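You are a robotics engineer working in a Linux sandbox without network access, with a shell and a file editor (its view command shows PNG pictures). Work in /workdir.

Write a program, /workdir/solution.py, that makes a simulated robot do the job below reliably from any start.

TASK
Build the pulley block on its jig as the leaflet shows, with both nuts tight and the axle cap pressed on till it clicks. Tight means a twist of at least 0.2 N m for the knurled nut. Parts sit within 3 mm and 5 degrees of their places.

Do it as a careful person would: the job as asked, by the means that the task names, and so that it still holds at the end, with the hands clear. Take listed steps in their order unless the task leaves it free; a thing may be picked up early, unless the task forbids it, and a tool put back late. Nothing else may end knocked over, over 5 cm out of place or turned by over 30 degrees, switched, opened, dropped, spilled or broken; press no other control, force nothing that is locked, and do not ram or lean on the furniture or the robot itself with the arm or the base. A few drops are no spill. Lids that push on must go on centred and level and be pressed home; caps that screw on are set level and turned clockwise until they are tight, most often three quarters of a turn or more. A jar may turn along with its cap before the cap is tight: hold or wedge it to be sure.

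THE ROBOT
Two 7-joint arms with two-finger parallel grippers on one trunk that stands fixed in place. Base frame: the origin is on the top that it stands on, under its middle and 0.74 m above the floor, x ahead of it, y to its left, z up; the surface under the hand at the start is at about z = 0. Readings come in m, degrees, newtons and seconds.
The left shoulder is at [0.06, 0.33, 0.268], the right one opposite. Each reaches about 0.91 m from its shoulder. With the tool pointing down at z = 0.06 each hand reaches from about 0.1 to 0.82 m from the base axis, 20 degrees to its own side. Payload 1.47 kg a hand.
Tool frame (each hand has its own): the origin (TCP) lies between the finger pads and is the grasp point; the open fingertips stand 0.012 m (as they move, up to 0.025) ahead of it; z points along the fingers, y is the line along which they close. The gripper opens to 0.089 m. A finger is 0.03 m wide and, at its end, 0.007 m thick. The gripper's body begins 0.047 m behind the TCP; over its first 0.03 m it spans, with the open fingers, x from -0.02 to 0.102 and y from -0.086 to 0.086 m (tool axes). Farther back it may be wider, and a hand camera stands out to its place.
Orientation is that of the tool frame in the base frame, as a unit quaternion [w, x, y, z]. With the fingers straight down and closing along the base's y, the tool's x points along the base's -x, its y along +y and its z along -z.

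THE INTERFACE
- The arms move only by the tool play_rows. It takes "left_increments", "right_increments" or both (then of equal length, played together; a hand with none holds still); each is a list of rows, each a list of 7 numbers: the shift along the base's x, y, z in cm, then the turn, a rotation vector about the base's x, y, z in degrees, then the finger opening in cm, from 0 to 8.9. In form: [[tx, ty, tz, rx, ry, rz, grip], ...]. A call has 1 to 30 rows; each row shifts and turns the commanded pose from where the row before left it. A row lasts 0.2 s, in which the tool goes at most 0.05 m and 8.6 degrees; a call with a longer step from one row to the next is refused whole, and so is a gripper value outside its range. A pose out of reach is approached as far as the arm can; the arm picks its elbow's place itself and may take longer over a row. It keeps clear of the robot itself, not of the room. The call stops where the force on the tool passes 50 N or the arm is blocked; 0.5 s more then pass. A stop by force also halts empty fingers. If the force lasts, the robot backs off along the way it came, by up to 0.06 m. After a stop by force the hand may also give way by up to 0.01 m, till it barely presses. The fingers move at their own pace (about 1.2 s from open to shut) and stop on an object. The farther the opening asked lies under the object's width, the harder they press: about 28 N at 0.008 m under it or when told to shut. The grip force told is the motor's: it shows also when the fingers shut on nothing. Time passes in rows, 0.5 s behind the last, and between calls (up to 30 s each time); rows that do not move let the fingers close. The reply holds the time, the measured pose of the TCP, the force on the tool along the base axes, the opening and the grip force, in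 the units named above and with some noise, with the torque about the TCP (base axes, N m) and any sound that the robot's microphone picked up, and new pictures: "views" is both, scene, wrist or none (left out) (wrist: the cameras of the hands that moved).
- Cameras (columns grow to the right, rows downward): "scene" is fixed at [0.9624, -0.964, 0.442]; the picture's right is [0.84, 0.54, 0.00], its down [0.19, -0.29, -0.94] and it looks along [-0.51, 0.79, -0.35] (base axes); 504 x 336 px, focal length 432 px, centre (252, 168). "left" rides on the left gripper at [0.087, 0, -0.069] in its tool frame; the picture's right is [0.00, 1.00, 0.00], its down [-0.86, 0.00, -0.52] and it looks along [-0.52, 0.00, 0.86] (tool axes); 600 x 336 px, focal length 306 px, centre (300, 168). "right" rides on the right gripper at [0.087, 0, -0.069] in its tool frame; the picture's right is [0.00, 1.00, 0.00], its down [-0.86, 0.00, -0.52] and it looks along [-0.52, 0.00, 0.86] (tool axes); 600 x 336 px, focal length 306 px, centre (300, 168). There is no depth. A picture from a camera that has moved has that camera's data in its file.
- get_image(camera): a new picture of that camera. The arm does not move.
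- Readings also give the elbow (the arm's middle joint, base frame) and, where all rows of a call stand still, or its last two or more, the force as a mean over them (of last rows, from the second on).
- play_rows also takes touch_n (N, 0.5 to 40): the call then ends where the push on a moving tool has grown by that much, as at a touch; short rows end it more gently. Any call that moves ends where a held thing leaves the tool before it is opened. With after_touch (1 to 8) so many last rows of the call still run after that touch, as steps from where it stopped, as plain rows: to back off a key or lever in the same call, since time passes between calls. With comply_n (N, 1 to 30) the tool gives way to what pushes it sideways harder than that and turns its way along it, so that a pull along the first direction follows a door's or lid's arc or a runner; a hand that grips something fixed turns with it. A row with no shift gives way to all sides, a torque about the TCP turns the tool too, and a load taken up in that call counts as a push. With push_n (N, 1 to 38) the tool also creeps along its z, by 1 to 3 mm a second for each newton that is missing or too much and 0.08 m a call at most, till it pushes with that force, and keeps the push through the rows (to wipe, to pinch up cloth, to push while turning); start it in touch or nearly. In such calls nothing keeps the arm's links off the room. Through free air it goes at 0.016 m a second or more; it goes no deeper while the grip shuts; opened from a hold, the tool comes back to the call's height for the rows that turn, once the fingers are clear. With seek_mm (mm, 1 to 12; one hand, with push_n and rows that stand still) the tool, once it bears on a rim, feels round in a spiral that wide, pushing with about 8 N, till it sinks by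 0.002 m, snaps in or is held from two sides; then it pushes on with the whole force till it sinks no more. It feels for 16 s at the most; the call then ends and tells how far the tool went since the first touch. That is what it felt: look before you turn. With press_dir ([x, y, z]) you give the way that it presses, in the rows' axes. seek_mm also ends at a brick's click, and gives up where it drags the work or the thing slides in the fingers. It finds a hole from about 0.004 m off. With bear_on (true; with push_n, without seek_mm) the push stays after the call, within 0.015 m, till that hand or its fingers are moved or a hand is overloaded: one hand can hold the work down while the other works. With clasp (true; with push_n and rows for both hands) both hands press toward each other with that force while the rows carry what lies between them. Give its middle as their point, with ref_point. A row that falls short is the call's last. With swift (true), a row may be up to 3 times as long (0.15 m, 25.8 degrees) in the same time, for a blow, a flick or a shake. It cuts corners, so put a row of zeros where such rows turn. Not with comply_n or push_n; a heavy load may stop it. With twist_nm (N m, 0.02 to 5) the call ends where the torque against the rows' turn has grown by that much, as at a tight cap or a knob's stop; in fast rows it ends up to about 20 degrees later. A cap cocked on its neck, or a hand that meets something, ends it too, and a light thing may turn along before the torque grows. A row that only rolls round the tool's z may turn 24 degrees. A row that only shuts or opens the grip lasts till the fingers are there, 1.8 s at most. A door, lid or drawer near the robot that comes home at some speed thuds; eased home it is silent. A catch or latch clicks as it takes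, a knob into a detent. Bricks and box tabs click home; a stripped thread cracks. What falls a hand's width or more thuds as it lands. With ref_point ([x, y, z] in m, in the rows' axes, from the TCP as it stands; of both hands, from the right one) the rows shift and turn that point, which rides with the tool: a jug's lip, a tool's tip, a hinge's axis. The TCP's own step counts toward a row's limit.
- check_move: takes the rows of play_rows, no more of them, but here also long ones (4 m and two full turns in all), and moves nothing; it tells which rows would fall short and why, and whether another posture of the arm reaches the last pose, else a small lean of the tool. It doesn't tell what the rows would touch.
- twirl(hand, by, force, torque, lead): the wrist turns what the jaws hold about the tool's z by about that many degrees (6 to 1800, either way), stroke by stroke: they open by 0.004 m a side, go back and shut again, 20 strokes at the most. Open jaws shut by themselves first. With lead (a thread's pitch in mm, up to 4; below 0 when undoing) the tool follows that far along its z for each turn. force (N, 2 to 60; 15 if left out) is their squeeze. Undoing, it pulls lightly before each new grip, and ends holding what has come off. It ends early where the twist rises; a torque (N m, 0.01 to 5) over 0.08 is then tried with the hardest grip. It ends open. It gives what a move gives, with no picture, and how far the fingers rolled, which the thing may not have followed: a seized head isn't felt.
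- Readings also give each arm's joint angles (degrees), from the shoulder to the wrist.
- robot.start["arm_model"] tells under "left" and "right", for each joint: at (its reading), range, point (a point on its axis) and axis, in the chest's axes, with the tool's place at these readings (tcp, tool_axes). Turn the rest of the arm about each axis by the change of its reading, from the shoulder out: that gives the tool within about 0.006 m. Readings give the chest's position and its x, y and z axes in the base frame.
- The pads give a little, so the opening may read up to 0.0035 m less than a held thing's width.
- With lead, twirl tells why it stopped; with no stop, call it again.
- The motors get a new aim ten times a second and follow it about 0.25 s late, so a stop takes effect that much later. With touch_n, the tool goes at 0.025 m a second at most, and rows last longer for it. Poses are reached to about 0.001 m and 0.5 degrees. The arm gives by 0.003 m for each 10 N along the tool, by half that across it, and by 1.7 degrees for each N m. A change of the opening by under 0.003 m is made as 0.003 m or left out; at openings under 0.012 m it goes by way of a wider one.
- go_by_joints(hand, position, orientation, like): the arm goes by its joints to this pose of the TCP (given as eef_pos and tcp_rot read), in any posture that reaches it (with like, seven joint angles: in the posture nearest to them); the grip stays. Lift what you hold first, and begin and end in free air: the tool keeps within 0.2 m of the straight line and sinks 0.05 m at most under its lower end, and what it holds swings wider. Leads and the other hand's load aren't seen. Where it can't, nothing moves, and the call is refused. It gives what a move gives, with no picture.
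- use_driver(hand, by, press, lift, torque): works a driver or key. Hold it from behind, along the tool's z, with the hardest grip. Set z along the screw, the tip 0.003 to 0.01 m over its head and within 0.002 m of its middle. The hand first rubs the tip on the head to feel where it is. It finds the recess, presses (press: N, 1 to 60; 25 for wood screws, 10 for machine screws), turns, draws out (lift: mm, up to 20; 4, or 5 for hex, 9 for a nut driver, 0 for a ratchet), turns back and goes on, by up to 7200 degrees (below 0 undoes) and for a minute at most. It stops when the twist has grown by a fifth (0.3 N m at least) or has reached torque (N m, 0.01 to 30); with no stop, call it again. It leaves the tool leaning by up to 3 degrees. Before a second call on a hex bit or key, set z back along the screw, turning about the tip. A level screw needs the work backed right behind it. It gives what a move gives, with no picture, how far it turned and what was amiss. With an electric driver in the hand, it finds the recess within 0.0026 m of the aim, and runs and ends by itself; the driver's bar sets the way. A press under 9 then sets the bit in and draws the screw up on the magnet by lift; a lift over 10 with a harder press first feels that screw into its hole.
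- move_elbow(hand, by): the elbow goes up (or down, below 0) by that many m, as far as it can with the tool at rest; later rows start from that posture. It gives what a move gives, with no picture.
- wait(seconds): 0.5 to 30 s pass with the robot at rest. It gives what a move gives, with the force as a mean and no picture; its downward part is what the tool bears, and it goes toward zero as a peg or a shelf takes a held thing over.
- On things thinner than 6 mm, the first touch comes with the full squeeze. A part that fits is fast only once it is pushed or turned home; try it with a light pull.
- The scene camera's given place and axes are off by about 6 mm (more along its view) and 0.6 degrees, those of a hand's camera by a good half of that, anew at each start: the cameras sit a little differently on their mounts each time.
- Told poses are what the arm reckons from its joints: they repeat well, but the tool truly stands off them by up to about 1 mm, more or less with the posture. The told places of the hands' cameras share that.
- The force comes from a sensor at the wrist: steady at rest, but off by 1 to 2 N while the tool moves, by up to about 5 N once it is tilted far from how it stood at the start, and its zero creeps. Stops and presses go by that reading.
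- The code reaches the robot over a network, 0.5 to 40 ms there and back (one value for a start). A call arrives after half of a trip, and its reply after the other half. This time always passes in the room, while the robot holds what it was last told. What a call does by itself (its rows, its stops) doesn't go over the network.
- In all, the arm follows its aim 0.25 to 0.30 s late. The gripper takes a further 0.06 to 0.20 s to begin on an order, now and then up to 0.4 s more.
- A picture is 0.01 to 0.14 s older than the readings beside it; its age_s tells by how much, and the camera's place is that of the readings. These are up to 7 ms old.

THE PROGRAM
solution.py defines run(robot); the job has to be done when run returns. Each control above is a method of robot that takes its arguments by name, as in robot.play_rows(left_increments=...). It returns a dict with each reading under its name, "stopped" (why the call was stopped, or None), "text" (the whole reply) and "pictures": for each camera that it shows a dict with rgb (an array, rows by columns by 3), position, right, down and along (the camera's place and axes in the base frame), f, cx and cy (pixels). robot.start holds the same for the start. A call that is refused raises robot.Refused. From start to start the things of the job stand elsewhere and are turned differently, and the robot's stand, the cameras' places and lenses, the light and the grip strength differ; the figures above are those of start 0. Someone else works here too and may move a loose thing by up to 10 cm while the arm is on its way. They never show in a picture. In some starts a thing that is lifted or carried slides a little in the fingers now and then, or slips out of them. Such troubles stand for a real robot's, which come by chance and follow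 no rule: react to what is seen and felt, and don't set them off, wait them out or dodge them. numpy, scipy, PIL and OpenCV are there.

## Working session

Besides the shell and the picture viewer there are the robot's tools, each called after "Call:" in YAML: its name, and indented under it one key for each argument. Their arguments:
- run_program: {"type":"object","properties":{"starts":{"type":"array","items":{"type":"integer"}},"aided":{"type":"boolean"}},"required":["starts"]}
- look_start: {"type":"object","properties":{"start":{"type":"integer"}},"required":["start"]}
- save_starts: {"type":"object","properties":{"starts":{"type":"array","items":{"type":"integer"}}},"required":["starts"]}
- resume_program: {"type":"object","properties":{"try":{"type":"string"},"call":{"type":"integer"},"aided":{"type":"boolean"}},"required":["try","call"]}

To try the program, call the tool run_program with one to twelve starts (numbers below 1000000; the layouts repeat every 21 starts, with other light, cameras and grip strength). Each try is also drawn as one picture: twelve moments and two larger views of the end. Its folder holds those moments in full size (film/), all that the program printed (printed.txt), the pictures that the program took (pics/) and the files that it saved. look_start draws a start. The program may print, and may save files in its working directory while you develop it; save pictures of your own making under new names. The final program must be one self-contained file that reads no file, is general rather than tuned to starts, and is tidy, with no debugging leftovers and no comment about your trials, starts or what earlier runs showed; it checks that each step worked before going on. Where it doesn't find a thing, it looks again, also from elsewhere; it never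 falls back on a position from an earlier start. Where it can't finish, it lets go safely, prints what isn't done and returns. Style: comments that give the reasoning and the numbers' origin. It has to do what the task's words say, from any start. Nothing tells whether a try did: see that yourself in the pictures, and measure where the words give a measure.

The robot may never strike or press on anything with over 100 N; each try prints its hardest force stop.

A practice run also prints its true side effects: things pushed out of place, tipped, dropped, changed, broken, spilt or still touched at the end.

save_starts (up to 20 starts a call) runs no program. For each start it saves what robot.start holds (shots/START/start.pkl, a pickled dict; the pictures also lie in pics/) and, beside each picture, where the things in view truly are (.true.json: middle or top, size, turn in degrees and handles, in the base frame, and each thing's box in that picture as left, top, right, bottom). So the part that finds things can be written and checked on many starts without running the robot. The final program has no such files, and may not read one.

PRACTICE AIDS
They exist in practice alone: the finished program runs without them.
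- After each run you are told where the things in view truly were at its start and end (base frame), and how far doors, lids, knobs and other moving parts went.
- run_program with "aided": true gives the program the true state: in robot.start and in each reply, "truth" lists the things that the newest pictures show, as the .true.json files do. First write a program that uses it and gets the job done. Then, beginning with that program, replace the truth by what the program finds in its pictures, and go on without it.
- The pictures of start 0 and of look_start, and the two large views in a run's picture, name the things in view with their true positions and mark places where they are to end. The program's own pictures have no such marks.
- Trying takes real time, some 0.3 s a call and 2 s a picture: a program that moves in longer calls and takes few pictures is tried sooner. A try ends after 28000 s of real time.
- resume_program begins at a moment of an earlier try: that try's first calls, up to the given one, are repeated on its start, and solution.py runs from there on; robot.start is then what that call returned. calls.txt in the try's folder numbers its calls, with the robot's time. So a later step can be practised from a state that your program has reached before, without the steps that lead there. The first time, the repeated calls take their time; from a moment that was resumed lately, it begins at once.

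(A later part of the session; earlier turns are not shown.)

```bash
    grip: Grip
    pose: Pose
    opening: float
    cost: float
    side: str = ""

    @property
    def spare(self):
        """How much higher the hand may stay if a finger meets the ground first."""
        return (self.grip.depth - self.grip.least) * MM / -self.pose.R[2, 2]


def righting_pitch(kind, hold):
    """The pitch of the tool that brings a held part nearest to upright, and the tilt that is left."""
    axis = hold.R[:, 2]
    needed = np.degrees(np.arctan2(axis[0], -axis[2]))
    needed = wrap(needed - 45) + 45 if kind in (NUT, CAP) else (needed + 45) % 180 - 45
    if abs(axis[1]) > 0.7 or needed < -45:
        return 0, 180
    pitch = np.clip(needed, *PITCH_RANGE)
    return pitch, abs(needed - pitch)


def is_square(kind, hold):
    """Is a part so held that it can go on the jig with the fingers pointing down?"""
    upness = abs(hold.R[2, 2]) if kind.round and kind.two_faced else -hold.R[2, 2]
    return upness > np.cos(np.radians(8)) and (not kind.round or abs(hold.p[0]) < 0.004)


def closing_lines(part):
    """Each grip that suits the way a part lies, with each line along which the jaws can close."""
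    kind, axis = part.kind, part.pose.R[:, 2]
    first = unit(np.cross(Z, axis)) if kind.round and abs(axis[2]) < 0.999 else part.pose.R[:, 1]
    for grip in GRIPS[kind] + [CORNER_PINCH] * (kind is WASHER):
        if kind.round and (abs(axis[2]) if kind.two_faced else axis[2]) < 0.6:
            grip = replace(grip, depth=min(kind.radius / MM - 1, 6.5), least=3.5)
            yield replace(grip, width=kind.height / MM, least=1, firm=False), axis
        for yaw in grip.yaws:
            yield grip, turn(axis * yaw) @ first


def grasps(part):
    """All grasps of a part, regardless of its surroundings. Those cost least that go straight
    to the jig, then those from which it is set down upright and without a fall."""
    kind, points = part.kind, part.points()
    for (grip, closing), sign in product(closing_lines(part), (1, -1)):
        if abs(closing[2]) > (0.55 if grip is not CORNER_PINCH else 0.05):
            continue
        closing = closing * sign
        down = unit(closing[2] * closing - Z)
        square = (angle(down, part.pose.R[:, 2], closing) + 90) % 180 - 90
        leans = product({0, -12, 12, -24, 24, round(square) * (abs(square) < 30)}, (0, -5, 5, -10, 10))
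        for pitch, aside in product((45, 35, 55), (-14,)) if grip is CORNER_PINCH else leans:
            axes = np.c_[np.cross(closing, down), closing, down] @ turn(Y * pitch)
            in_tool = [aside * MM, 0, tip_reach(grip.width * MM) - grip.depth * MM]
            pose = Pose(part.pose(np.multiply(grip.point, MM)) - axes @ in_tool, axes)
            hold = pose.inverse() @ part.pose
            cost = 0.15 * (180 - pose.tilt) + 0.2 * abs(aside) + 20 * (not grip.firm)
            if aside or not (grip.firm and is_square(kind, hold)):
                righting, tilt = righting_pitch(kind, hold)
                up = attitude(0, righting)[2]
                tips = np.array([[x, 0, tip_reach(grip.width * MM)] for x in (-0.015, 0.015)])
                fall = (pose.inverse()(points) @ up).min() - (tips @ up).min()
                cost += 30 + 0.4 * tilt + 2 * max(fall / MM, 0)
            for rank, play in enumerate(grip.plays):
                yield Grasp(grip, pose, (grip.width + play) * MM, cost + 7 * rank)


def plan_grasp(bench, part, step, failed, like=None, without=()):
    """The best grasp that an arm can make, or None. It keeps away from grasps that have
    failed, and near to the one it is to be like; else the camera faces away from the shoulder."""
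    options = []
    for grasp, side in product(grasps(part), SIDES):
        across = -part.pose.p[1] * SIDES[side]
        if across > 0.2:
            continue
        usual = like.pose.R if like else attitude(heading(part.pose.p - shoulder(side)))
        turned = np.degrees(np.arccos(np.clip((np.trace(usual.T @ grasp.pose.R) - 1) / 2, -1, 1)))
        repeats = sum(apart(old.p, grasp.pose.p) < 0.015 and np.trace(old.R.T @ grasp.pose.R) > 2.7 for old in failed)
        cost = grasp.cost + turned / 30 + 8 * repeats + (10 * (side != like.side) if like else 20 * max(across, 0))
        options.append(replace(grasp, cost=cost, side=side))
    points, best = bench.points(part.pose.p, [part, *without]), None
    for grasp in sorted(options, key=lambda grasp: grasp.cost):
        if best and grasp.cost >= best.cost:
            break
        sizes = grasp.opening, grasp.grip.width * MM
        if not posture(grasp.side, grasp.pose):
            continue
        clearance = room(points, grasp.pose.shifted(Z * grasp.spare), *sizes) / MM
        if clearance < 0.2:
            continue
        grasp.cost += 0.4 * max(8 - clearance, 0)**2 + 4 * (room(points, grasp.pose, *sizes) < 0)
        hold = grasp.pose.inverse() @ part.pose
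        if step and is_square(part.kind, hold) and not step.tool_pose(grasp.side, bench.jig.pose, hold):
            grasp.cost += 30
        if not (best and grasp.cost >= best.cost) and bench.passable(grasp.side, grasp.pose, grasp.opening, points):
            best = grasp
    return best


def plan_rest(bench, side, held, width, start):
    """The pose of the tool in which a held part, or a finger, meets a free place near start."""
    pitch, _ = righting_pitch(held.kind, held.pose)
    tips = [[x, 0, tip_reach(width)] for x in (-0.015, 0.015)]
    up = attitude(0, pitch)[2]
    height = -(np.vstack([held.points()] + tips * (held.kind is not WASHER)) @ up).min()
    # From 0.33 m off the shoulder, the hand can point straight down at any turn and height.
    places = [place for place in bench.free_places(held.kind) if 0.33 < apart(place, shoulder(side)) < 0.58]
    for place in sorted(places, key=lambda place: apart(place, start.p)):
        points = bench.points(place)
        for yaw in sorted(range(0, 360, 15), key=lambda yaw: abs(wrap(yaw - heading(place - shoulder(side))))):
            axes = attitude(yaw, pitch)
            pose = Pose(place - axes @ held.pose.p * [1, 1, 0] + Z * height, axes)
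            if (posture(side, pose) and room(points, pose.shifted(Z * MM), width + 0.012, width) > 0.003
                    and bench.passable(side, pose, width + 0.012, points)):
                return pose
    raise Trouble(f"there is no free place for the {held.kind.name}")
E
cat > src/h_job.py <<'E'


# ---------------------------------------------------------------- handling a part

class Hand(Arm):
    """An arm with its camera, and the part that it holds, whose pose is in the tool frame."""

    def __init__(self, robot, side):
        super().__init__(robot, side)
        self.lens = Lens()
        self.jig = None     # as this arm measures it, so that the errors of its joints cancel
        self.held, self.held_width = None, 0.0

    def look(self, opening=None):
        self.move(opening=opening, hold=1, views="wrist")
        return View(self.reply, self.side, self.lens)

    def go(self, *poses, **options):
        for pose in poses:
            if not pose or not self.move(pose, **options):
                raise Trouble(self.stopped or "a pose is out of reach")

    def lower(self, pose, step, touch):
        """Go down by feel, and give the height that is left. The force reading is rough while
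        the tool moves, so a stop counts only if a second go gets no farther."""
        for _ in range(4):
            before = self.pose.p[2]
            if self.move(pose, step=step, touch_n=touch) or before - self.pose.p[2] < 0.001:
                break
            self.check_hold()
        return self.pose.p[2] - pose.p[2]

    def press(self, force, rows, **options):
        self.move(hold=rows, push_n=force, press_dir=[0, 0, -1], **options)
        self.aim = self.pose

    def holds(self):
        return self.held is not None and self.width > self.held_width - 0.003 and "left the tool" not in (self.stopped or "")

    def check_hold(self):
        if self.held and not self.holds():
            raise Trouble(f"the {self.held.kind.name} has slipped out")

    def take(self, part, grasp):
        """From just above: go down, close, and check by the width that it is the part."""
        grip = grasp.grip
        if self.lower(grasp.pose.shifted(Z * (grasp.spare + 0.003)), 0.0025, 4) > 0.002:
            raise Trouble("a finger has met something")
        if grip is CORNER_PINCH:
            self.move(grasp.pose.shifted(-Z * 0.004), step=0.001, touch_n=2)
            self.press(6, 3)
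            self.press(6, 3, opening=0.018)     # a full squeeze would flip the washer out
        else:
            if not self.move(grasp.pose, step=0.001, touch_n=2.5):
                # The tips are on the ground, and they will come forward as the jaws close.
                self.move(self.pose.shifted(Z * (tip_reach(grip.width * MM) - tip_reach(grasp.opening))))
            self.move(opening=0)
        if abs(self.width - grip.width * MM) > 0.003:
            raise Trouble(f"the jaws have not closed on the {part.kind.name}")
        hold = self.pose.inverse() @ part.pose
        self.held = Part(part.kind, hold.shifted(-Y * hold(np.multiply(grip.point, MM))[1]))
        self.held_width = self.width

    def inspect(self):
        """See where the part is between the fingers now. One view cannot tell a small part's
        distance, so it is taken to have slid, if at all, the way its weight pulls."""
        view, kind, hold = self.look(), self.held.kind, self.held.pose
        self.check_hold()

        def slid(x):
            return Pose(hold.p + x[:3] * MM, turn(x[3:]) @ hold.R)

        spread = [0, 0, 6, 0, 0, 0] if kind.radius < 0.02 else [0.3, 1, 6, 0.1, 1, 4 * (not kind.round)]
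        fits = [fit([view], kind.shape, kind.colour, lambda x: view.tool @ slid(x), spread, slides, reaches)
                for slides, reaches in (((), (3, 2, 1.5)), ((18, 5), (6, 3, 2, 1.5)))]
        x, score = fits[1] if fits[1][1] > fits[0][1] + 0.05 else fits[0]
        if score > 0.2:
            self.held = Part(kind, slid(x), score)

    def release(self):
        self.held = None
        self.move(opening=self.width + 0.008, hold=1)

    def thread(self, seated, entry):
        """Bring the held part over its pin, which it meets entry above its seat, and down.
        Where it bears on a rim, feel round for the hole. Gives the height that is left."""
        self.go(seated.shifted(Z * (entry + 0.007)))
        for force in (3, 5, 8, 0):
            mouth = seated.shifted(Z * max(entry - 0.005, -0.002))
            if self.pose.p[2] < mouth.p[2] + 0.001 or self.lower(mouth, 0.0012, 2.5) < 0.001:
                self.lower(seated.shifted(-Z * 0.002), 0.003, 4)
            self.check_hold()
            left = self.pose.p[2] - seated.p[2]
            if left < 0.002 or not force:
                return left
            self.press(force, 1, seek_mm=3)
            self.check_hold()
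            if self.pose.p[2] - seated.p[2] < left - 0.0015:
                seated = self.pose.at_height(seated.p[2])


# ---------------------------------------------------------------- the job

def leaflet_steps():
    """A layer is a bush high, and a plate closes it."""
    steps, level = [], CHEEK_TOP
    for right, left, top in ((SPACER, SPACER, DIVIDER), (EYE, HOOK, DIVIDER), (SPACER, SPACER, CHEEK)):
        steps += [Step(BUSH, 0, level), Step(SHEAVE, 0, level), Step(right, -1, level), Step(left, 1, level),
                  Step(top, 0, level + BUSH.height)]
        level += BUSH.height + top.height
    steps += [Step(WASHER, pin, level) for pin in (-1, 1)] + [Step(NUT, pin, level + WASHER.height) for pin in (-1, 1)]
    return steps + [Step(CAP, 0, level + 0.0005)]


# How far above its seat a part comes to rest by itself (felt): the nut at the start of the
# thread, the cap at its snap, and the washer when the fingertips beside it meet the cheek.
SHORT_OF_SEAT = {NUT: 0.0105, CAP: 0.004, WASHER: 0.004}
TIGHT = 0.3             # N m; half as much again as the task asks
THREAD_PITCH = 1.25     # mm, of an M8 stud
TRIES = 12


class Job:
    def __init__(self, robot):
        self.robot = robot
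        self.hands = {side: Hand(robot, side) for side in SIDES}
        self.hand = self.hands["right"]     # the one at work; the other waits at its side
        self.bench = None
        self.todo = leaflet_steps()
        self.failed = []    # poses of grasps that have not worked
        self.leads = []     # where to look first for a part that has gone astray

    def park(self):
        self.hand.fly(Pose(np.array([0.36, 0.5 * SIDES[self.hand.side], 0.2]), attitude(0)))

    def use(self, side):
        if side != self.hand.side:
            self.park()
            self.hand = self.hands[side]
        return self.hand

    def rise(self):
        hand = self.hand
        if hand.aim.p[2] < HOVER - 0.01:
            hand.go(*self.bench.way_up(hand.side, hand.aim)[::2], step=0.025)

    def survey(self):
        """Four views by each hand cover its half of the bench. Then each camera is calibrated on the jig."""
        views = {side: [] for side in SIDES}
        for side, sign in SIDES.items():
            hand = self.use(side)
            for x, y, pitch in ((0.39, 0.13, 0), (0.52, 0.13, 25), (0.52, 0.45, 25), (0.39, 0.45, 0)):
                hand.fly(Pose(np.array([x, y * sign, 0.24]), attitude(0, pitch)))
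                views[side].append(hand.look())
        jig = locate(views["left"] + views["right"], "wood", JIG_BOXES[0][2:4], 90)
        for side in ("right", "left"):
            self.calibrate(self.use(side), jig)
            for view in views[side]:
                view.correct(self.hand.lens.errors)
                view.mask_fingers()
        self.bench = Bench(views["left"] + views["right"], self.hand.jig)

    def calibrate(self, hand, jig):
        for aslant in (0, 25, -25):
            views = []
            for yaw, (offset, z) in product((0, 180), (([0.01, -0.05, 0], 0.155), ([0.03, 0.05, 0], 0.2))):
                axes = jig.R @ attitude(yaw + aslant)
                pose = nearest_pose(hand.side, Pose(jig.p + axes @ offset + Z * z, axes))
                if pose:
                    hand.fly(pose)
                    views.append(hand.look())
            errors, hand.jig, score = calibrate(views, jig)
            if len(views) > 2 and score > FAIR_SCORE:
                hand.lens.errors = errors
                return
        raise Trouble("the studded cheek was not found on the jig")

    def search(self, kind, widest):
        """Look for a part that is not on the list: at the leads, then ever farther from them,
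        each place from two sides."""
        leads, self.leads = self.leads or [self.bench.jig.pose.p], []
        raster = [np.array([x, y, 0]) for x, y in product((0.19, 0.34, 0.48, 0.62), np.arange(-0.6, 0.61, 0.2))
                  if x > 0.2 or abs(y) > 0.1]
        tours = [(min(apart(spot, lead) for lead in leads) + 0.12 * bool(aslant), spot * [1, 1, 0], aslant)
                 for spot, aslant in product(leads + raster, (0, 130))]
        known = [part.pose.p for part in self.bench.loose if part.kind is kind]
        for distance, spot, aslant in sorted(tours, key=lambda tour: tour[0]):
            if distance > widest:
                break
            side = self.hand.side if abs(spot[1]) < 0.1 else "left" if spot[1] > 0 else "right"
            axes = attitude(heading(spot - shoulder(side)) + aslant)
            poses = [self.bench.hover(side, Pose(spot + axes @ [0.03, across, 0], axes)) for across in (-0.04, 0.04)]
            if not all(poses):
                continue
            hand, views = self.use(side), []
            for pose in poses:
                hand.fly(pose)
                views.append(hand.look(WIDEST))
            for part in self.bench.study(views, kind, spot, 0.2):
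                if all(apart(part.pose.p, other) > 0.012 for other in known):
                    return part
        return None

    def choose(self, step):
        """The part for this step. One that has gone astray comes first, as it may lie in the way;
        then one that overhangs another part."""
        def rank(part):
            others = [other.points() for other in self.bench.loose if other.pose.p[2] < part.pose.p[2] - 0.005]
            covers = any(cover(part.kind.discs, part.pose.inverse()(points)).min() < 15 for points in others)
            return part.score + part.sure + 0.3 * covers - 0.5 * sum(apart(old.p, part.pose.p) < 0.03 for old in self.failed)

        def listed():
            return [part for part in self.bench.loose if part.kind is step.kind]

        part = self.search(step.kind, 0.2 if listed() else np.inf) if self.leads or not listed() else None
        return part or max(listed(), key=rank, default=None)

    def look_closely(self, part, grasp):
        """Measure a part from two places on the way down to it."""
        hand, bench = self.use(grasp.side), self.bench
        _, close, above = bench.way_up(hand.side, grasp.pose)
        ahead, across = (unit(axis * [1, 1, 0]) for axis in grasp.pose.R.T[:2])
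        besides = [bench.hover(hand.side, above.shifted(sign * 0.06 * across - 0.03 * ahead).at_height(0)) for sign in (1, -1)]
        hand.fly(max(filter(None, besides), key=lambda pose: pose.p[0], default=above))
        views = [hand.look(grasp.opening)]
        bench.note(views[0])
        hand.go(above, close)
        views.append(hand.look())
        bench.loose = [other for other in bench.loose if other.kind is not part.kind or apart(other.pose.p, part.pose.p) > 0.012]
        found = bench.study(views, part.kind, part.pose.p, 0.025)
        if not found:
            raise Trouble(f"the {part.kind.name} is not where it was seen")
        return min(found, key=lambda other: apart(other.pose.p, part.pose.p))

    def pick(self, part, grasp, step):
        """Pick a part up. If a close look calls for quite another grasp, it is looked at again from there."""
        for _ in range(3):
            self.leads = [part.pose.p]
            self.failed.append(grasp.pose)
            part, planned = self.look_closely(part, grasp), grasp
            self.failed.pop()
            grasp = plan_grasp(self.bench, part, step, self.failed, planned)
            if not grasp:
                break
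            if grasp.side == planned.side and np.linalg.norm(turn_between(planned.pose.R, grasp.pose.R)) < 20:
                low, close, above = self.bench.way_up(grasp.side, grasp.pose)
                self.failed.append(grasp.pose)
                self.bench.loose.remove(part)
                self.hand.go(close, low, opening=grasp.opening)
                self.hand.take(part, grasp)
                self.hand.go(low, step=0.002 if grasp.grip is CORNER_PINCH else 0.01)
                self.hand.check_hold()
                self.failed.pop()
                self.hand.go(close, above, step=0.025)
                return grasp
            self.rise()
        raise Trouble(f"no way was found to grip the {part.kind.name}")

    def set_down(self):
        """Put the held part on a free place, as upright as the hand can bring it."""
        hand = self.hand
        pose = plan_rest(self.bench, hand.side, hand.held, hand.width, hand.pose)
        low, close, above = self.bench.way_up(hand.side, pose)
        hand.fly(above)
        hand.go(close, low)
        hand.check_hold()
        if hand.move(pose.shifted(Z * 0.005), step=0.003, touch_n=4):
            hand.move(pose.shifted(-Z * 0.002), step=0.001, touch_n=2)
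        kind, place = hand.held.kind, hand.pose @ hand.held.pose
        hand.release()
        self.rise()
        if abs(place.R[2, 2]) > 0.85:
            self.bench.loose.append(Part(kind, Pose(place.p, UPRIGHT) if kind.round else place, FAIR_SCORE + 0.1, True))
            self.leads = []
        else:
            self.leads = [place.p]

    def make_room(self, part, step):
        """No grasp is free: move aside the neighbour that is in the way."""
        for other in sorted(self.bench.loose, key=lambda other: apart(other.pose.p, part.pose.p))[1:4]:
            grasp = plan_grasp(self.bench, part, step, [], without=[other]) and plan_grasp(self.bench, other, None, self.failed)
            if grasp:
                self.pick(other, grasp, None)
                return self.set_down()
        self.bench.loose.remove(part)
        self.leads = [part.pose.p]
        raise Trouble(f"the {part.kind.name} lies where the fingers do not get at it")

    def sits(self, part, step):
        """Is a part seen in its place? The limits are two thirds of the task's."""
        target = step.target(self.hand.jig)
        turned = abs(wrap(heading(part.pose.R[:, 0]) - heading(target.R[:, 0]))) * (step.kind in (EYE, HOOK, CHEEK))
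        return np.linalg.norm(part.pose.p - target.p) < 0.002 and max(turned, part.pose.tilt) < 3.3

    def seen_on_pin(self, step):
        """Fit the part on its pin in a new view: its height and, for a long one, its turn and droop."""
        hand, kind = self.hand, step.kind
        target, pivot = step.target(hand.jig), Pose(np.array(kind.hole, float), UPRIGHT)
        view = hand.look(WIDEST)

        def place(x):
            return (target @ pivot).nudged(x) @ pivot.inverse()

        free = 5 * any(kind.hole)
        x, score = max((fit([view], kind.shape, kind.colour, place, [0, 0, 5, 0, free / 20, free], (), reaches)
                        for reaches in ((3, 2, 1.5), (12, 8, 4, 2, 1.5))), key=lambda result: result[1])
        return Part(kind, place(x), score)

    def tighten(self, step):
        """Run the nut down till the twist is reached, and check that it was the washer that stopped it."""
        hand = self.hand
        centre = step.target(hand.jig).p
        for _ in range(7):
            hand.held = None
            hand.read(self.robot.twirl(hand=hand.side, by=1800, force=15, torque=TIGHT, lead=THREAD_PITCH))
            hand.aim, hand.opening = hand.pose, hand.width
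            if hand.stopped:
                break
            # The tips must stay 2 mm over the nut's final seat, or they would rub on the cheek.
            z = max(hand.pose.p[2], step.seat + 0.002 + tip_reach(2 * NUT.radius))
            hand.go(Pose(np.append(centre[:2], z), attitude(heading(hand.pose.R[:, 0]))))
        if "rose to the torque" not in (hand.stopped or ""):
            raise Trouble(f"the nut has not come tight: {hand.stopped}")

    def snap_on(self, step):
        """Press the cap till it clicks. The pads may slide down it first; then shut fingertips press on its top."""
        hand = self.hand
        hand.press(28, 14)
        clicked = "snap" in (hand.reply.get("heard") or "")
        hand.move(hand.pose.shifted(Z * 0.006))     # the arm gives by 8 mm under that push
        hand.release()
        if not clicked:
            top = Pose(step.target(hand.jig).p + Z * (CAP.height / 2 + tip_reach(0)), hand.aim.R)
            hand.go(top.shifted(Z * 0.025))
            hand.move(opening=0)
            hand.lower(top, 0.002, 4)
            hand.press(34, 14)
            clicked = "snap" in (hand.reply.get("heard") or "")
        return clicked

    def mount(self, step):
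        """Put the held part in its place. It is there if it was felt to land at the right height,
        or else is seen there; what can turn on its pin or has been screwed down is always looked at."""
        hand, kind = self.hand, step.kind
        hand.fly(step.tool_pose(hand.side, hand.jig, hand.held.pose).at_height(HOVER))
        hand.inspect()
        seated = is_square(kind, hand.held.pose) and step.tool_pose(hand.side, hand.jig, hand.held.pose)
        if not seated:
            raise Trouble(f"the {kind.name} has shifted between the fingers")
        short = SHORT_OF_SEAT.get(kind, 0)
        entry = (AXLE_TOP if kind.round and not step.pin else STUD_TOP) - step.seat - short
        left = hand.thread(seated.shifted(Z * short), entry)
        if left > min(entry - 0.003, 0.008):
            raise Trouble(f"the {kind.name} has not gone down its pin")
        self.leads = [step.target(hand.jig).p]
        sure = abs(left) < 0.0025 and kind not in (EYE, HOOK, NUT)
        if kind is NUT:
            self.tighten(step)
        elif kind is CAP:
            sure = self.snap_on(step)
        else:
            hand.release()
        hand.go(hand.aim.at_height(HOVER), step=0.02)
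        return sure or self.sits(self.seen_on_pin(step), step)

    def attempt(self, step):
        """One go at a step; True if it is done. A go may also end with the part put somewhere handier."""
        part = self.choose(step)
        if part is None:
            raise Lost(f"no {step.kind.name} was found on the bench")
        if self.sits(part, step) and step.kind is not NUT:
            self.bench.loose.remove(part)
            return True
        grasp = plan_grasp(self.bench, part, step, self.failed)
        if not grasp:
            return self.make_room(part, step)
        grasp = self.pick(part, grasp, step)
        hand = self.hand
        if grasp.grip.firm and is_square(step.kind, hand.held.pose) and step.tool_pose(hand.side, hand.jig, hand.held.pose):
            return self.mount(step)
        return self.set_down()

    def recover(self):
        """After a mishap: end up hovering with an empty hand."""
        hand = self.hand
        for _ in range(3):
            try:
                if hand.holds():
                    self.rise()
                    return self.set_down()
                if hand.held:
                    self.leads = [hand.pose.p] + [(hand.pose.p + lead) / 2 for lead in self.leads[:1]] + self.leads
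                    hand.held = None
                if hand.opening < hand.width:
                    hand.release()
                return self.rise()
            except (Trouble, self.robot.Refused) as trouble:
                print("while getting clear:", trouble)

    def do(self, step):
        self.failed, self.leads = [], []
        for _ in range(TRIES):
            try:
                if self.attempt(step):
                    self.bench.built.append(Part(step.kind, step.target(self.bench.jig.pose)))
                    return
            except (Trouble, self.robot.Refused) as trouble:
                print(f"{step}: {trouble}")
                self.recover()
        raise Lost(f"the {step} has not worked in {TRIES} goes")


def run(robot):
    job = Job(robot)
    try:
        job.survey()
        while job.todo:
            job.do(job.todo[0])
            job.todo.pop(0)
    except (Lost, Trouble, robot.Refused) as trouble:
        print(f"Stopped: {trouble}. Not done: {'; '.join(map(str, job.todo))}.")
    else:
        print("The pulley block is built.")
    try:
        job.park()
    except (Trouble, robot.Refused) as trouble:
        print("The arm stays where it is:", trouble)
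E
python - <<'E'
s=open('/workdir/src/a_head.py').read()
s=s.replace('''    """A step has not worked."""
''','''    """Something has not worked, and may be tried again."""


class Lost(Exception):
    """The job cannot be finished."""
''').replace("from scipy.optimize import least_squares\n","")
open('/workdir/src/a_head.py','w').write(s)
s=open('/workdir/src/c_shapes.py').read()
s=s.replace('''    score: float = 0.0

''','''    score: float = 0.0
    sure: bool = False      # measured from two places, or put there by the robot

''')
s=s.replace('''def cover(''','''def column(foot, radius, top):
    """Points all round an upright cylinder, given in m."""
    return np.array([[x, y, z] for (x, y), z in product(arc(foot[0], foot[1], radius), np.linspace(0, top, 12))])


def cover(''')
open('/workdir/src/c_shapes.py','w').write(s)
s=open('/workdir/src/e_find.py').read()
s=s.replace("-part.score * (1 + min(part.kind.radius, 0.03) / 0.02)):","-part.score * (1 + min(part.kind.radius, 0.03) / 0.02) - 3 * part.sure):")
s=s.replace('''        if part.score > FAIR_SCORE and all(cover(other.kind.discs, other.pose.inverse()(part.pose.p)) > 2
                                           and apart(part.pose.p, other.pose.p) > 0.012 for other in kept):
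''','''        own_place = all(apart(part.pose.p, other.pose.p) > 0.012
                        and cover(other.kind.discs, other.pose.inverse()(part.pose.p)) > 2 for other in kept)
        if part.sure or own_place and part.score > FAIR_SCORE:
''')
open('/workdir/src/e_find.py','w').write(s)
s=open('/workdir/src/d_view.py').read()
s=s.replace('''        hull = cv2.convexHull(self.project(corners).round().astype(np.int32))
        cv2.polylines(cv2.fillConvexPoly(self.clear, hull, 0), [hull], True, 0, 2)
''','''        corners = corners[(corners - self.camera.p) @ self.camera.R[:, 2] > 0.02]
        if len(corners):
            hull = cv2.convexHull(self.project(corners).round().astype(np.int32))
            cv2.polylines(cv2.fillConvexPoly(self.clear, hull, 0), [hull], True, 0, 2)
''')
open('/workdir/src/d_view.py','w').write(s)
s=open('/workdir/src/f_bench.py').read()
s=s.replace("view.mask(body[(body - view.camera.p) @ view.camera.R[:, 2] > 0.02])","view.mask(body)")
open('/workdir/src/f_bench.py','w').write(s)
E
cat > dev/wrap.py <<'E'


# ================= development wrapper =================
import pickle, time, traceback
LOG = open('log.txt', 'w'); N = [0]; T = [0]; CALL = [0]
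def log(*a):
    print(f'[{T[0]:.0f}s c{CALL[0]}]', *a, file=LOG, flush=True)
def fp(P): return f"({P.p[0]*1e3:.1f} {P.p[1]*1e3:.1f} {P.p[2]*1e3:.1f} y{heading(P.R[:,0]):.1f} t{P.tilt:.1f})"
def fo(o):
    if isinstance(o, Pose): return fp(o)
    if isinstance(o, Part): return f"{o.kind.name}{fp(o.pose)}s{o.score:.2f}"
    if isinstance(o, Grasp): return f"G{o.side}{fp(o.pose)}o{o.opening*1e3:.0f} c{o.cost:.0f}"
    if isinstance(o, Kind): return o.name
    if isinstance(o, (list, tuple)): return '[' + ' '.join(map(fo, o)) + ']'
    if isinstance(o, (float, np.floating)): return f'{o:.4f}'
    if isinstance(o, np.ndarray): return str(o.round(3))
    if isinstance(o, (View, Job, Hand, Bench)): return ''
    return str(o)
def trace(owner, name, extra=lambda *a: '', args=True):
    f = owner[name] if isinstance(owner, dict) else getattr(owner, name)
    def g(*a, **k):
        t = time.process_time()
        try: r = f(*a, **k)
        except Exception as e:
            log(name, fo(a) if args else '', 'RAISED', str(e)[:150]); raise
        log(name, fo(a) if args else '', '->', fo(r), extra(*a), f'cpu{time.process_time()-t:.1f}'); return r
    owner.__setitem__(name, g) if isinstance(owner, dict) else setattr(owner, name, g)
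hs = lambda h, *a: f"{fp(h.pose)} w{h.width*1e3:.1f} F{h.force} {fo(h.held)} {h.reply.get('heard','')}"
for n in ('take', 'inspect', 'thread', 'lower', 'press'): trace(Hand, n, hs, n in ('press', 'thread'))
for n in ('choose', 'search', 'set_down', 'seen_on_pin', 'tighten', 'snap_on', 'attempt', 'recover', 'make_room'): trace(Job, n)
trace(Bench, 'study'); trace(globals(), 'plan_grasp', args=False); trace(globals(), 'plan_rest'); trace(globals(), 'calibrate', args=False); trace(globals(), 'locate', args=False)
trace(Job, 'survey', lambda j: '\n   ' + '\n   '.join(map(fo, j.bench.loose)))
class Spy:
    def __init__(s, r): s.r = r; s.start = r.start; s.Refused = r.Refused; s.hard = None
    def __getattr__(s, n):
        def f(**k):
            L = getattr(s.r, n)(**k); T[0] = L['time_s']; CALL[0] += 1
            if L.get('pictures'):
                M = dict(L); M['pictures'] = {c: dict(p, rgb=cv2.imencode('.png', np.asarray(p['rgb']))[1]) for c, p in L['pictures'].items()}
                pickle.dump(M, open(f'{N[0]:03d}.pkl', 'wb')); log('pic', N[0]); N[0] += 1
            st = L.get('stopped')
            if n == 'twirl' or st and not k.get('touch_n'): log('  ', n, st, L.get('fingers rolled', ''), [L[x + '_eef_pos'] for x in SIDES if x == k.get('hand') or x + '_increments' in k])
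            if L.get('heard'): log('   heard', L['heard'])
            h = L.get('hardest press of base, trunk or arm so far')
            if h != s.hard: s.hard = h; log('   ARM PRESS', h); print('ARM PRESS', h, T[0])
            return L
        return f
_do = Job.do
def do(self, step):
    state = dict(bench=self.bench, todo=len(self.todo), side=self.hand.side, hands={s: (h.lens, h.jig) for s, h in self.hands.items()})
    def enc(o):
        if isinstance(o, Kind): return ('K', o.name)
        if isinstance(o, (Bench, Pose, Part, Fixture, Lens)): return ('O', type(o).__name__, enc(o.__dict__))
        if isinstance(o, dict): return {k: enc(v) for k, v in o.items()}
        if isinstance(o, (list, tuple)): return [enc(v) for v in o]
        return o
    pickle.dump(enc(state), open(f'state{20-len(self.todo):02d}.st', 'wb'))
    log('======', 20 - len(self.todo), step); _do(self, step)
Job.do = do
_run = run
def run(robot):
    try: _run(Spy(robot))
    except Exception: print(traceback.format_exc()[-900:])
    print('t', T[0], 'calls', CALL[0], 'pics', N[0])
E
cat > dev/mk.sh <<'E'
#!/bin/bash
# mk.sh [extra files]: builds solution.py
cd /workdir; cat src/*.py "$@" > solution.py; python -m py_compile solution.py && wc -l solution.py
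E
chmod +x dev/mk.sh
cat > dev/x_survey.py <<'E'
def leaflet_steps(): return []
E
dev/mk.sh dev/wrap.py dev/x_survey.py
cd dev && cat > c7.py <<'E'
from v import *
import all as A
exec(open('wrap.py').read().split("def trace")[0].replace("open('log.txt', 'w')","None"))
for run in sys.argv[1:]:
    V=[view(f,run) for f in files(run,'survey')];t=time.time()
    B=Bench(V,Pose(np.array([.48,RUNS[run],0]),turn(Z*90)));print(run,round(time.time()-t,1),[fp(r.pose) for r in B.racks])
    for p in sorted(B.loose,key=lambda p:p.kind.name):
        t=time.time();st=[s for s in leaflet_steps() if s.kind is p.kind][0];g=plan_grasp(B,p,st,[]);print('  ',fo(p),fo(g),round(time.time()-t,1))
E
python c7.py 015_start32 015_start40
```

```text
1547 solution.py
015_start32 11.4 ['(382.4 -105.7 0.0 y-90.3 t0.0)', '(444.1 -270.9 0.0 y-0.1 t0.0)']
   bush(565.6 23.7 8.0 y0.0 t0.0)s0.84 Gleft(565.6 23.7 30.0 y-30.0 t180.0)o27 c0 0.2
   bush(321.2 238.3 8.0 y-0.1 t0.0)s0.83 Gleft(321.2 238.3 30.0 y-15.1 t180.0)o27 c0 0.2
   bush(261.8 404.4 8.0 y-0.1 t0.0)s0.71 Gleft(266.2 405.6 29.5 y14.9 t168.0)o27 c32 0.2
   cap(210.6 312.7 7.5 y0.1 t0.0)s0.72 Gleft(209.8 312.7 30.3 y0.1 t156.0)o30 c36 0.2
   divider(454.3 -288.5 19.8 y90.5 t0.0)s0.92 Gright(454.3 -288.5 35.6 y90.5 t180.0)o67 c7 0.0
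   divider(531.1 -250.7 17.2 y88.2 t0.0)s0.91 None 0.3
   hook(529.7 -453.7 8.0 y-85.5 t0.0)s0.81 Gright(540.8 -452.2 27.0 y-48.5 t180.0)o22 c1 0.1
   nut(564.1 74.0 7.0 y-0.0 t0.0)s0.87 Gleft(564.1 74.0 28.0 y-30.0 t180.0)o38 c0 0.2
   nut(329.7 -163.1 7.0 y-0.2 t0.0)s0.85 Gright(329.7 -163.1 28.0 y29.8 t180.0)o38 c0 0.2
   outer cheek(354.8 -268.8 17.7 y89.9 t0.0)s0.80 Gright(354.8 -268.8 33.0 y89.9 t180.0)o67 c17 0.0
   rope eye(447.0 -356.0 8.0 y-0.1 t0.0)s0.49 Gright(429.0 -361.0 26.7 y29.9 t180.0)o42 c35 0.3
   sheave(399.0 192.8 7.2 y0.1 t0.0)s0.78 Gleft(399.0 192.8 24.2 y-14.9 t180.0)o62 c0 0.2
   sheave(507.0 329.4 7.2 y0.0 t0.0)s0.73 Gleft(507.0 329.4 24.2 y0.0 t180.0)o62 c0 0.2
   sheave(590.7 237.6 7.2 y0.0 t0.0)s0.71 Gleft(590.7 237.6 24.2 y-15.0 t180.0)o62 c0 0.2
   spacer(363.4 103.5 8.0 y-0.0 t0.0)s0.77 Gleft(363.4 103.5 31.0 y-30.0 t180.0)o26 c0 0.2
   spacer(380.8 377.0 8.0 y-0.1 t0.0)s0.67 Gleft(380.8 377.0 31.0 y14.9 t180.0)o26 c0 0.2
   spacer(244.1 252.5 8.0 y-0.1 t0.0)s0.53 Gleft(252.2 257.2 29.0 y29.9 t156.0)o26 c36 0.4
   spacer(637.5 430.3 8.0 y0.0 t0.0)s0.44 Gleft(637.5 430.3 31.0 y15.0 t180.0)o26 c0 0.2
   washer(382.8 -73.2 13.0 y-0.0 t0.0)s0.92 Gright(382.8 -73.2 33.3 y180.0 t180.0)o34 c10 0.5
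   washer(382.2 -135.4 14.2 y0.0 t0.0)s0.92 Gright(382.2 -135.4 34.5 y0.0 t180.0)o34 c2 0.3
015_start40 11.7 ['(382.9 -56.8 0.0 y-90.2 t0.0)', '(444.3 -222.2 0.0 y-0.1 t0.0)']
   bush(564.8 141.0 8.0 y0.0 t0.0)s0.88 Gleft(564.8 141.0 30.0 y-15.0 t180.0)o27 c0 0.2
   bush(574.4 326.3 8.0 y0.0 t0.0)s0.85 Gleft(574.4 326.3 30.0 y0.0 t180.0)o27 c0 0.2
   bush(386.1 534.9 8.0 y-0.1 t0.0)s0.73 Gleft(386.1 534.9 30.0 y29.9 t180.0)o27 c0 0.2
   cap(376.2 82.5 7.5 y-0.0 t0.0)s0.66 Gleft(376.2 82.5 28.0 y-60.0 t180.0)o30 c1 0.2
   cap(241.8 -299.3 7.5 y-0.2 t0.0)s0.45 None 1.0
   divider(540.8 -238.0 19.7 y86.2 t0.0)s0.93 Gright(540.8 -238.0 35.5 y86.2 t180.0)o67 c7 0.0
   divider(454.8 -205.5 19.9 y91.9 t0.0)s0.92 Gright(454.8 -205.5 35.7 y91.9 t180.0)o67 c6 0.0
   hook(465.2 -389.6 8.0 y-80.3 t0.0)s0.82 Gright(476.1 -387.2 27.0 y-43.3 t180.0)o22 c1 0.1
   nut(536.9 260.1 7.0 y-1.1 t0.0)s0.79 Gleft(536.9 260.1 28.0 y-1.1 t180.0)o38 c0 0.2
   nut(613.8 233.6 7.0 y0.0 t0.0)s0.76 Gleft(613.8 233.6 28.0 y-15.0 t180.0)o38 c0 0.2
   outer cheek(354.5 -218.8 17.4 y89.9 t0.0)s0.85 Gright(354.5 -218.8 32.7 y89.9 t180.0)o67 c23 0.0
   rope eye(229.9 -297.7 8.0 y161.9 t0.0)s0.30 Gright(237.3 -300.2 29.1 y-18.1 t156.0)o42 c40 0.3
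   sheave(481.8 351.8 7.2 y-0.0 t0.0)s0.71 Gleft(481.8 351.8 24.2 y-0.0 t180.0)o62 c0 0.3
   sheave(607.8 -31.3 7.2 y-0.0 t0.0)s0.70 Gright(607.8 -31.3 24.2 y30.0 t180.0)o62 c0 0.3
   sheave(520.2 477.9 7.2 y-0.0 t0.0)s0.58 Gleft(520.2 477.9 24.2 y15.0 t180.0)o62 c0 0.2
   spacer(401.5 298.0 8.0 y0.0 t0.0)s0.82 Gleft(401.5 298.0 31.0 y0.0 t180.0)o26 c0 0.2
   spacer(632.1 83.4 8.0 y-0.0 t0.0)s0.76 Gleft(632.1 83.4 31.0 y-30.0 t180.0)o26 c0 0.2
   spacer(323.4 96.3 8.0 y-0.5 t0.0)s0.72 Gleft(323.4 96.3 31.0 y-45.5 t180.0)o26 c0 0.2
   spacer(234.1 223.2 8.0 y-0.1 t0.0)s0.54 Gleft(243.1 225.6 29.0 y14.9 t156.0)o26 c35 0.3
   washer(382.2 -85.6 13.9 y0.0 t0.0)s0.93 Gright(382.2 -85.6 34.2 y0.0 t180.0)o34 c3 0.3
   washer(388.7 -45.0 5.6 y-0.0 t0.0)s0.90 Gright(388.7 -42.8 33.2 y-90.0 t145.0)o32 c71 5.6
```

```bash
cd /workdir; wc -l src/*.py dev/*.py; cat src/a_head.py src/b_arm.py
```

```text
    82 src/a_head.py
   106 src/b_arm.py
   199 src/c_shapes.py
   210 src/d_view.py
   148 src/e_find.py
   131 src/f_bench.py
   179 src/g_plan.py
   427 src/h_job.py
    36 dev/ba0.py
    71 dev/base0.py
    15 dev/c1.py
    14 dev/c2.py
    28 dev/c3.py
    12 dev/c4.py
    48 dev/c5.py
    23 dev/c6.py
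     8 dev/c7.py
    76 dev/ef.py
    21 dev/exp11.py
    16 dev/exp14.py
    17 dev/exp15.py
    51 dev/exp9.py
    39 dev/exp_common.py
    13 dev/fk.py
    13 dev/lay.py
    11 dev/mont.py
    22 dev/sum8.py
    17 dev/t.py
    17 dev/u.py
    17 dev/v.py
    64 dev/wrap.py
     1 dev/x_survey.py
  2132 total
"""Builds the three-sheave pulley block on its jig, in the order of the leaflet.

Lengths are in m and angles in degrees unless a name or a factor MM says otherwise.
"""
from dataclasses import dataclass, field, replace
from itertools import product

import cv2
import numpy as np
from scipy.spatial.transform import Rotation

MM = 0.001
X, Y, Z = np.eye(3)


class Trouble(Exception):
    """Something has not worked, and may be tried again."""


class Lost(Exception):
    """The job cannot be finished."""


def unit(v):
    return v / np.maximum(np.linalg.norm(v, axis=-1, keepdims=True), 1e-12)


def turn(vector):
    """Rotation matrix of a rotation vector."""
    return cv2.Rodrigues(np.radians(vector))[0]


def turn_between(start, end):
    """Rotation vector, in the base's axes, that takes one attitude to another."""
    return Rotation.from_matrix(end @ start.T).as_rotvec(degrees=True)


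def angle(a, b, about):
    return np.degrees(np.arctan2(np.cross(a, b) @ about, a @ b))


def heading(v):
    return np.degrees(np.arctan2(v[1], v[0]))


def wrap(degrees):
    return (degrees + 180) % 360 - 180


def apart(a, b):
    """Distance as seen from above."""
    return np.hypot(a[0] - b[0], a[1] - b[1])


@dataclass(eq=False)
class Pose:
    """A frame: its origin p and its axes, the columns of R."""
    p: np.ndarray
    R: np.ndarray

    def __call__(self, points):
        return np.asarray(points) @ self.R.T + self.p

    def __matmul__(self, other):
        return Pose(self(other.p), self.R @ other.R)

    def inverse(self):
        return Pose(-self.p @ self.R, self.R.T)

    def shifted(self, by):
        return Pose(self.p + by, self.R)

    def at_height(self, z):
        return Pose(np.array([self.p[0], self.p[1], z]), self.R)

    def nudged(self, six):
        """Shifted (mm) and turned (degrees) along its own axes: the unknowns of a fit."""
        return self @ Pose(np.asarray(six[:3]) * MM, turn(six[3:6]))

    @property
    def tilt(self):
        return np.degrees(np.arccos(np.clip(self.R[2, 2], -1, 1)))


# ---------------------------------------------------------------- the arms

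SIDES = {"left": 1, "right": -1}
# From robot.start["arm_model"]: the two long links, the angle between each and its roll
# axis, and the TCP's offset from the wrist joint across and along the tool.
UPPER_ARM, UPPER_SKEW, FOREARM, FOREARM_SKEW = 0.2977, 10.16, 0.3513, 12.76
WRIST_ACROSS, WRIST_ALONG = 0.076, 0.247
# An elbow at x = -0.10 touches the wall behind the robot.
ELBOW_MIN_X = -0.045
WIDEST = 0.089


def attitude(yaw, pitch=0.0):
    """Fingers down, the camera's side (tool x) toward yaw; a pitch above 0 raises that side."""
    return turn(Z * yaw) @ np.diag([1.0, -1.0, -1.0]) @ turn(Y * pitch)


def tip_reach(opening):
    """How far the fingertips stand ahead of the TCP; felt against the bench at each opening."""
    return MM * np.interp(opening / MM, [0, 14, 24, 34, 52, 58, 70, 89],
                          [24.1, 25.0, 25.1, 24.6, 22.4, 21.3, 18.6, 12.3])


def shoulder(side):
    return np.array([0.06, 0.33 * SIDES[side], 0.268])


@dataclass(eq=False)
class Posture:
    joints: list
    wrist: np.ndarray


def posture(side, pose):
    """The posture for this pose with the elbow straight above the line from shoulder to
    wrist, where it is clear of the leaflet; None if that is near a limit or the wall."""
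    sign, along = SIDES[side], pose.R[:, 2]
    flange = pose.p - shoulder(side) - WRIST_ALONG * along
    across = unit(np.cross(along, np.cross(Z, flange)))
    for _ in range(1 if along[2] < -0.9999 else 6):
        wrist = flange - WRIST_ACROSS * across
        span = np.linalg.norm(wrist)
        if not 0.14 < span < 0.64:
            return None
        out = unit(wrist * [1, 1, 0])
        hinge = np.cross(Z, out)
        slope = angle(Z, wrist, hinge)
        upper = slope - np.degrees(np.arccos((UPPER_ARM**2 + span**2 - FOREARM**2) / (2 * UPPER_ARM * span)))
        lower = slope + np.degrees(np.arccos((FOREARM**2 + span**2 - UPPER_ARM**2) / (2 * FOREARM * span)))
        forearm = turn(hinge * (lower + FOREARM_SKEW)) @ Z
        wrist_hinge = unit(np.cross(forearm, along))
        across = np.cross(along, wrist_hinge)
    joints = [-sign * heading(out), upper - UPPER_SKEW, 0.0, lower + FOREARM_SKEW - upper + UPPER_SKEW,
              -sign * angle(hinge, wrist_hinge, forearm), angle(forearm, along, wrist_hinge),
              -sign * angle(across, pose.R[:, 0], along)]
    elbow_x = shoulder(side)[0] + UPPER_ARM * np.sin(np.radians(upper)) * out[0]
    fits = (elbow_x > ELBOW_MIN_X and abs(joints[0]) < 80 and joints[3] < 177 and joints[5] < 150
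            and abs(joints[4]) < min(110, 3 * (joints[5] - 12)) and abs(joints[6]) < 168)
    return Posture([float(j) for j in joints], wrist + shoulder(side)) if fits else None


class Arm:
    """One arm: its moves in absolute poses, and its latest readings."""

    def __init__(self, robot, side):
        self.robot, self.side = robot, side
        self.read(robot.start)
        self.aim, self.opening = self.pose, WIDEST

    def read(self, reply):
        w, x, y, z = reply[self.side + "_tcp_rot"]
        self.pose = Pose(np.array(reply[self.side + "_eef_pos"], float), Rotation.from_quat([x, y, z, w]).as_matrix())
        self.width = reply[self.side + "_grip_width"]
        self.force = np.array(reply[self.side + "_force"], float)
        self.reply, self.stopped = reply, reply.get("stopped")
        if self.stopped:
            self.aim = self.pose

    def fly(self, pose):
        """A long move. It goes by the joints, since over long rows the elbow sinks sideways."""
        like = posture(self.side, pose)
        if like is None:
            raise Trouble("a pose is out of reach")
        x, y, z, w = Rotation.from_matrix(pose.R).as_quat().tolist()
        self.read(self.robot.go_by_joints(hand=self.side, position=pose.p.tolist(), orientation=[w, x, y, z],
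                                          like=like.joints))
        if self.stopped:
            raise Trouble(self.stopped)
        self.aim = pose

    def move(self, pose=None, opening=None, step=0.03, hold=0, **options):
        """A straight move of at most step a row, then hold still rows. True if nothing stopped it."""
        pose = pose or self.aim
        self.opening = self.opening if opening is None else float(np.clip(opening, 0, WIDEST))
        shift, spin = pose.p - self.aim.p, turn_between(self.aim.R, pose.R)
        count = int(np.ceil(max(np.linalg.norm(shift) / step, np.linalg.norm(spin) / 7, 0.5) - 1e-6))
        rows = [[*(shift * 100 / count).tolist(), *(spin / count).tolist(), self.opening * 100]] * count
        rows += [[0.0] * 6 + [self.opening * 100]] * hold
        self.aim = pose
        for first in range(0, len(rows), 30):
            self.read(self.robot.play_rows(**{self.side + "_increments": rows[first:first + 30]}, **options))
            if self.stopped:
                return False
        return True
```

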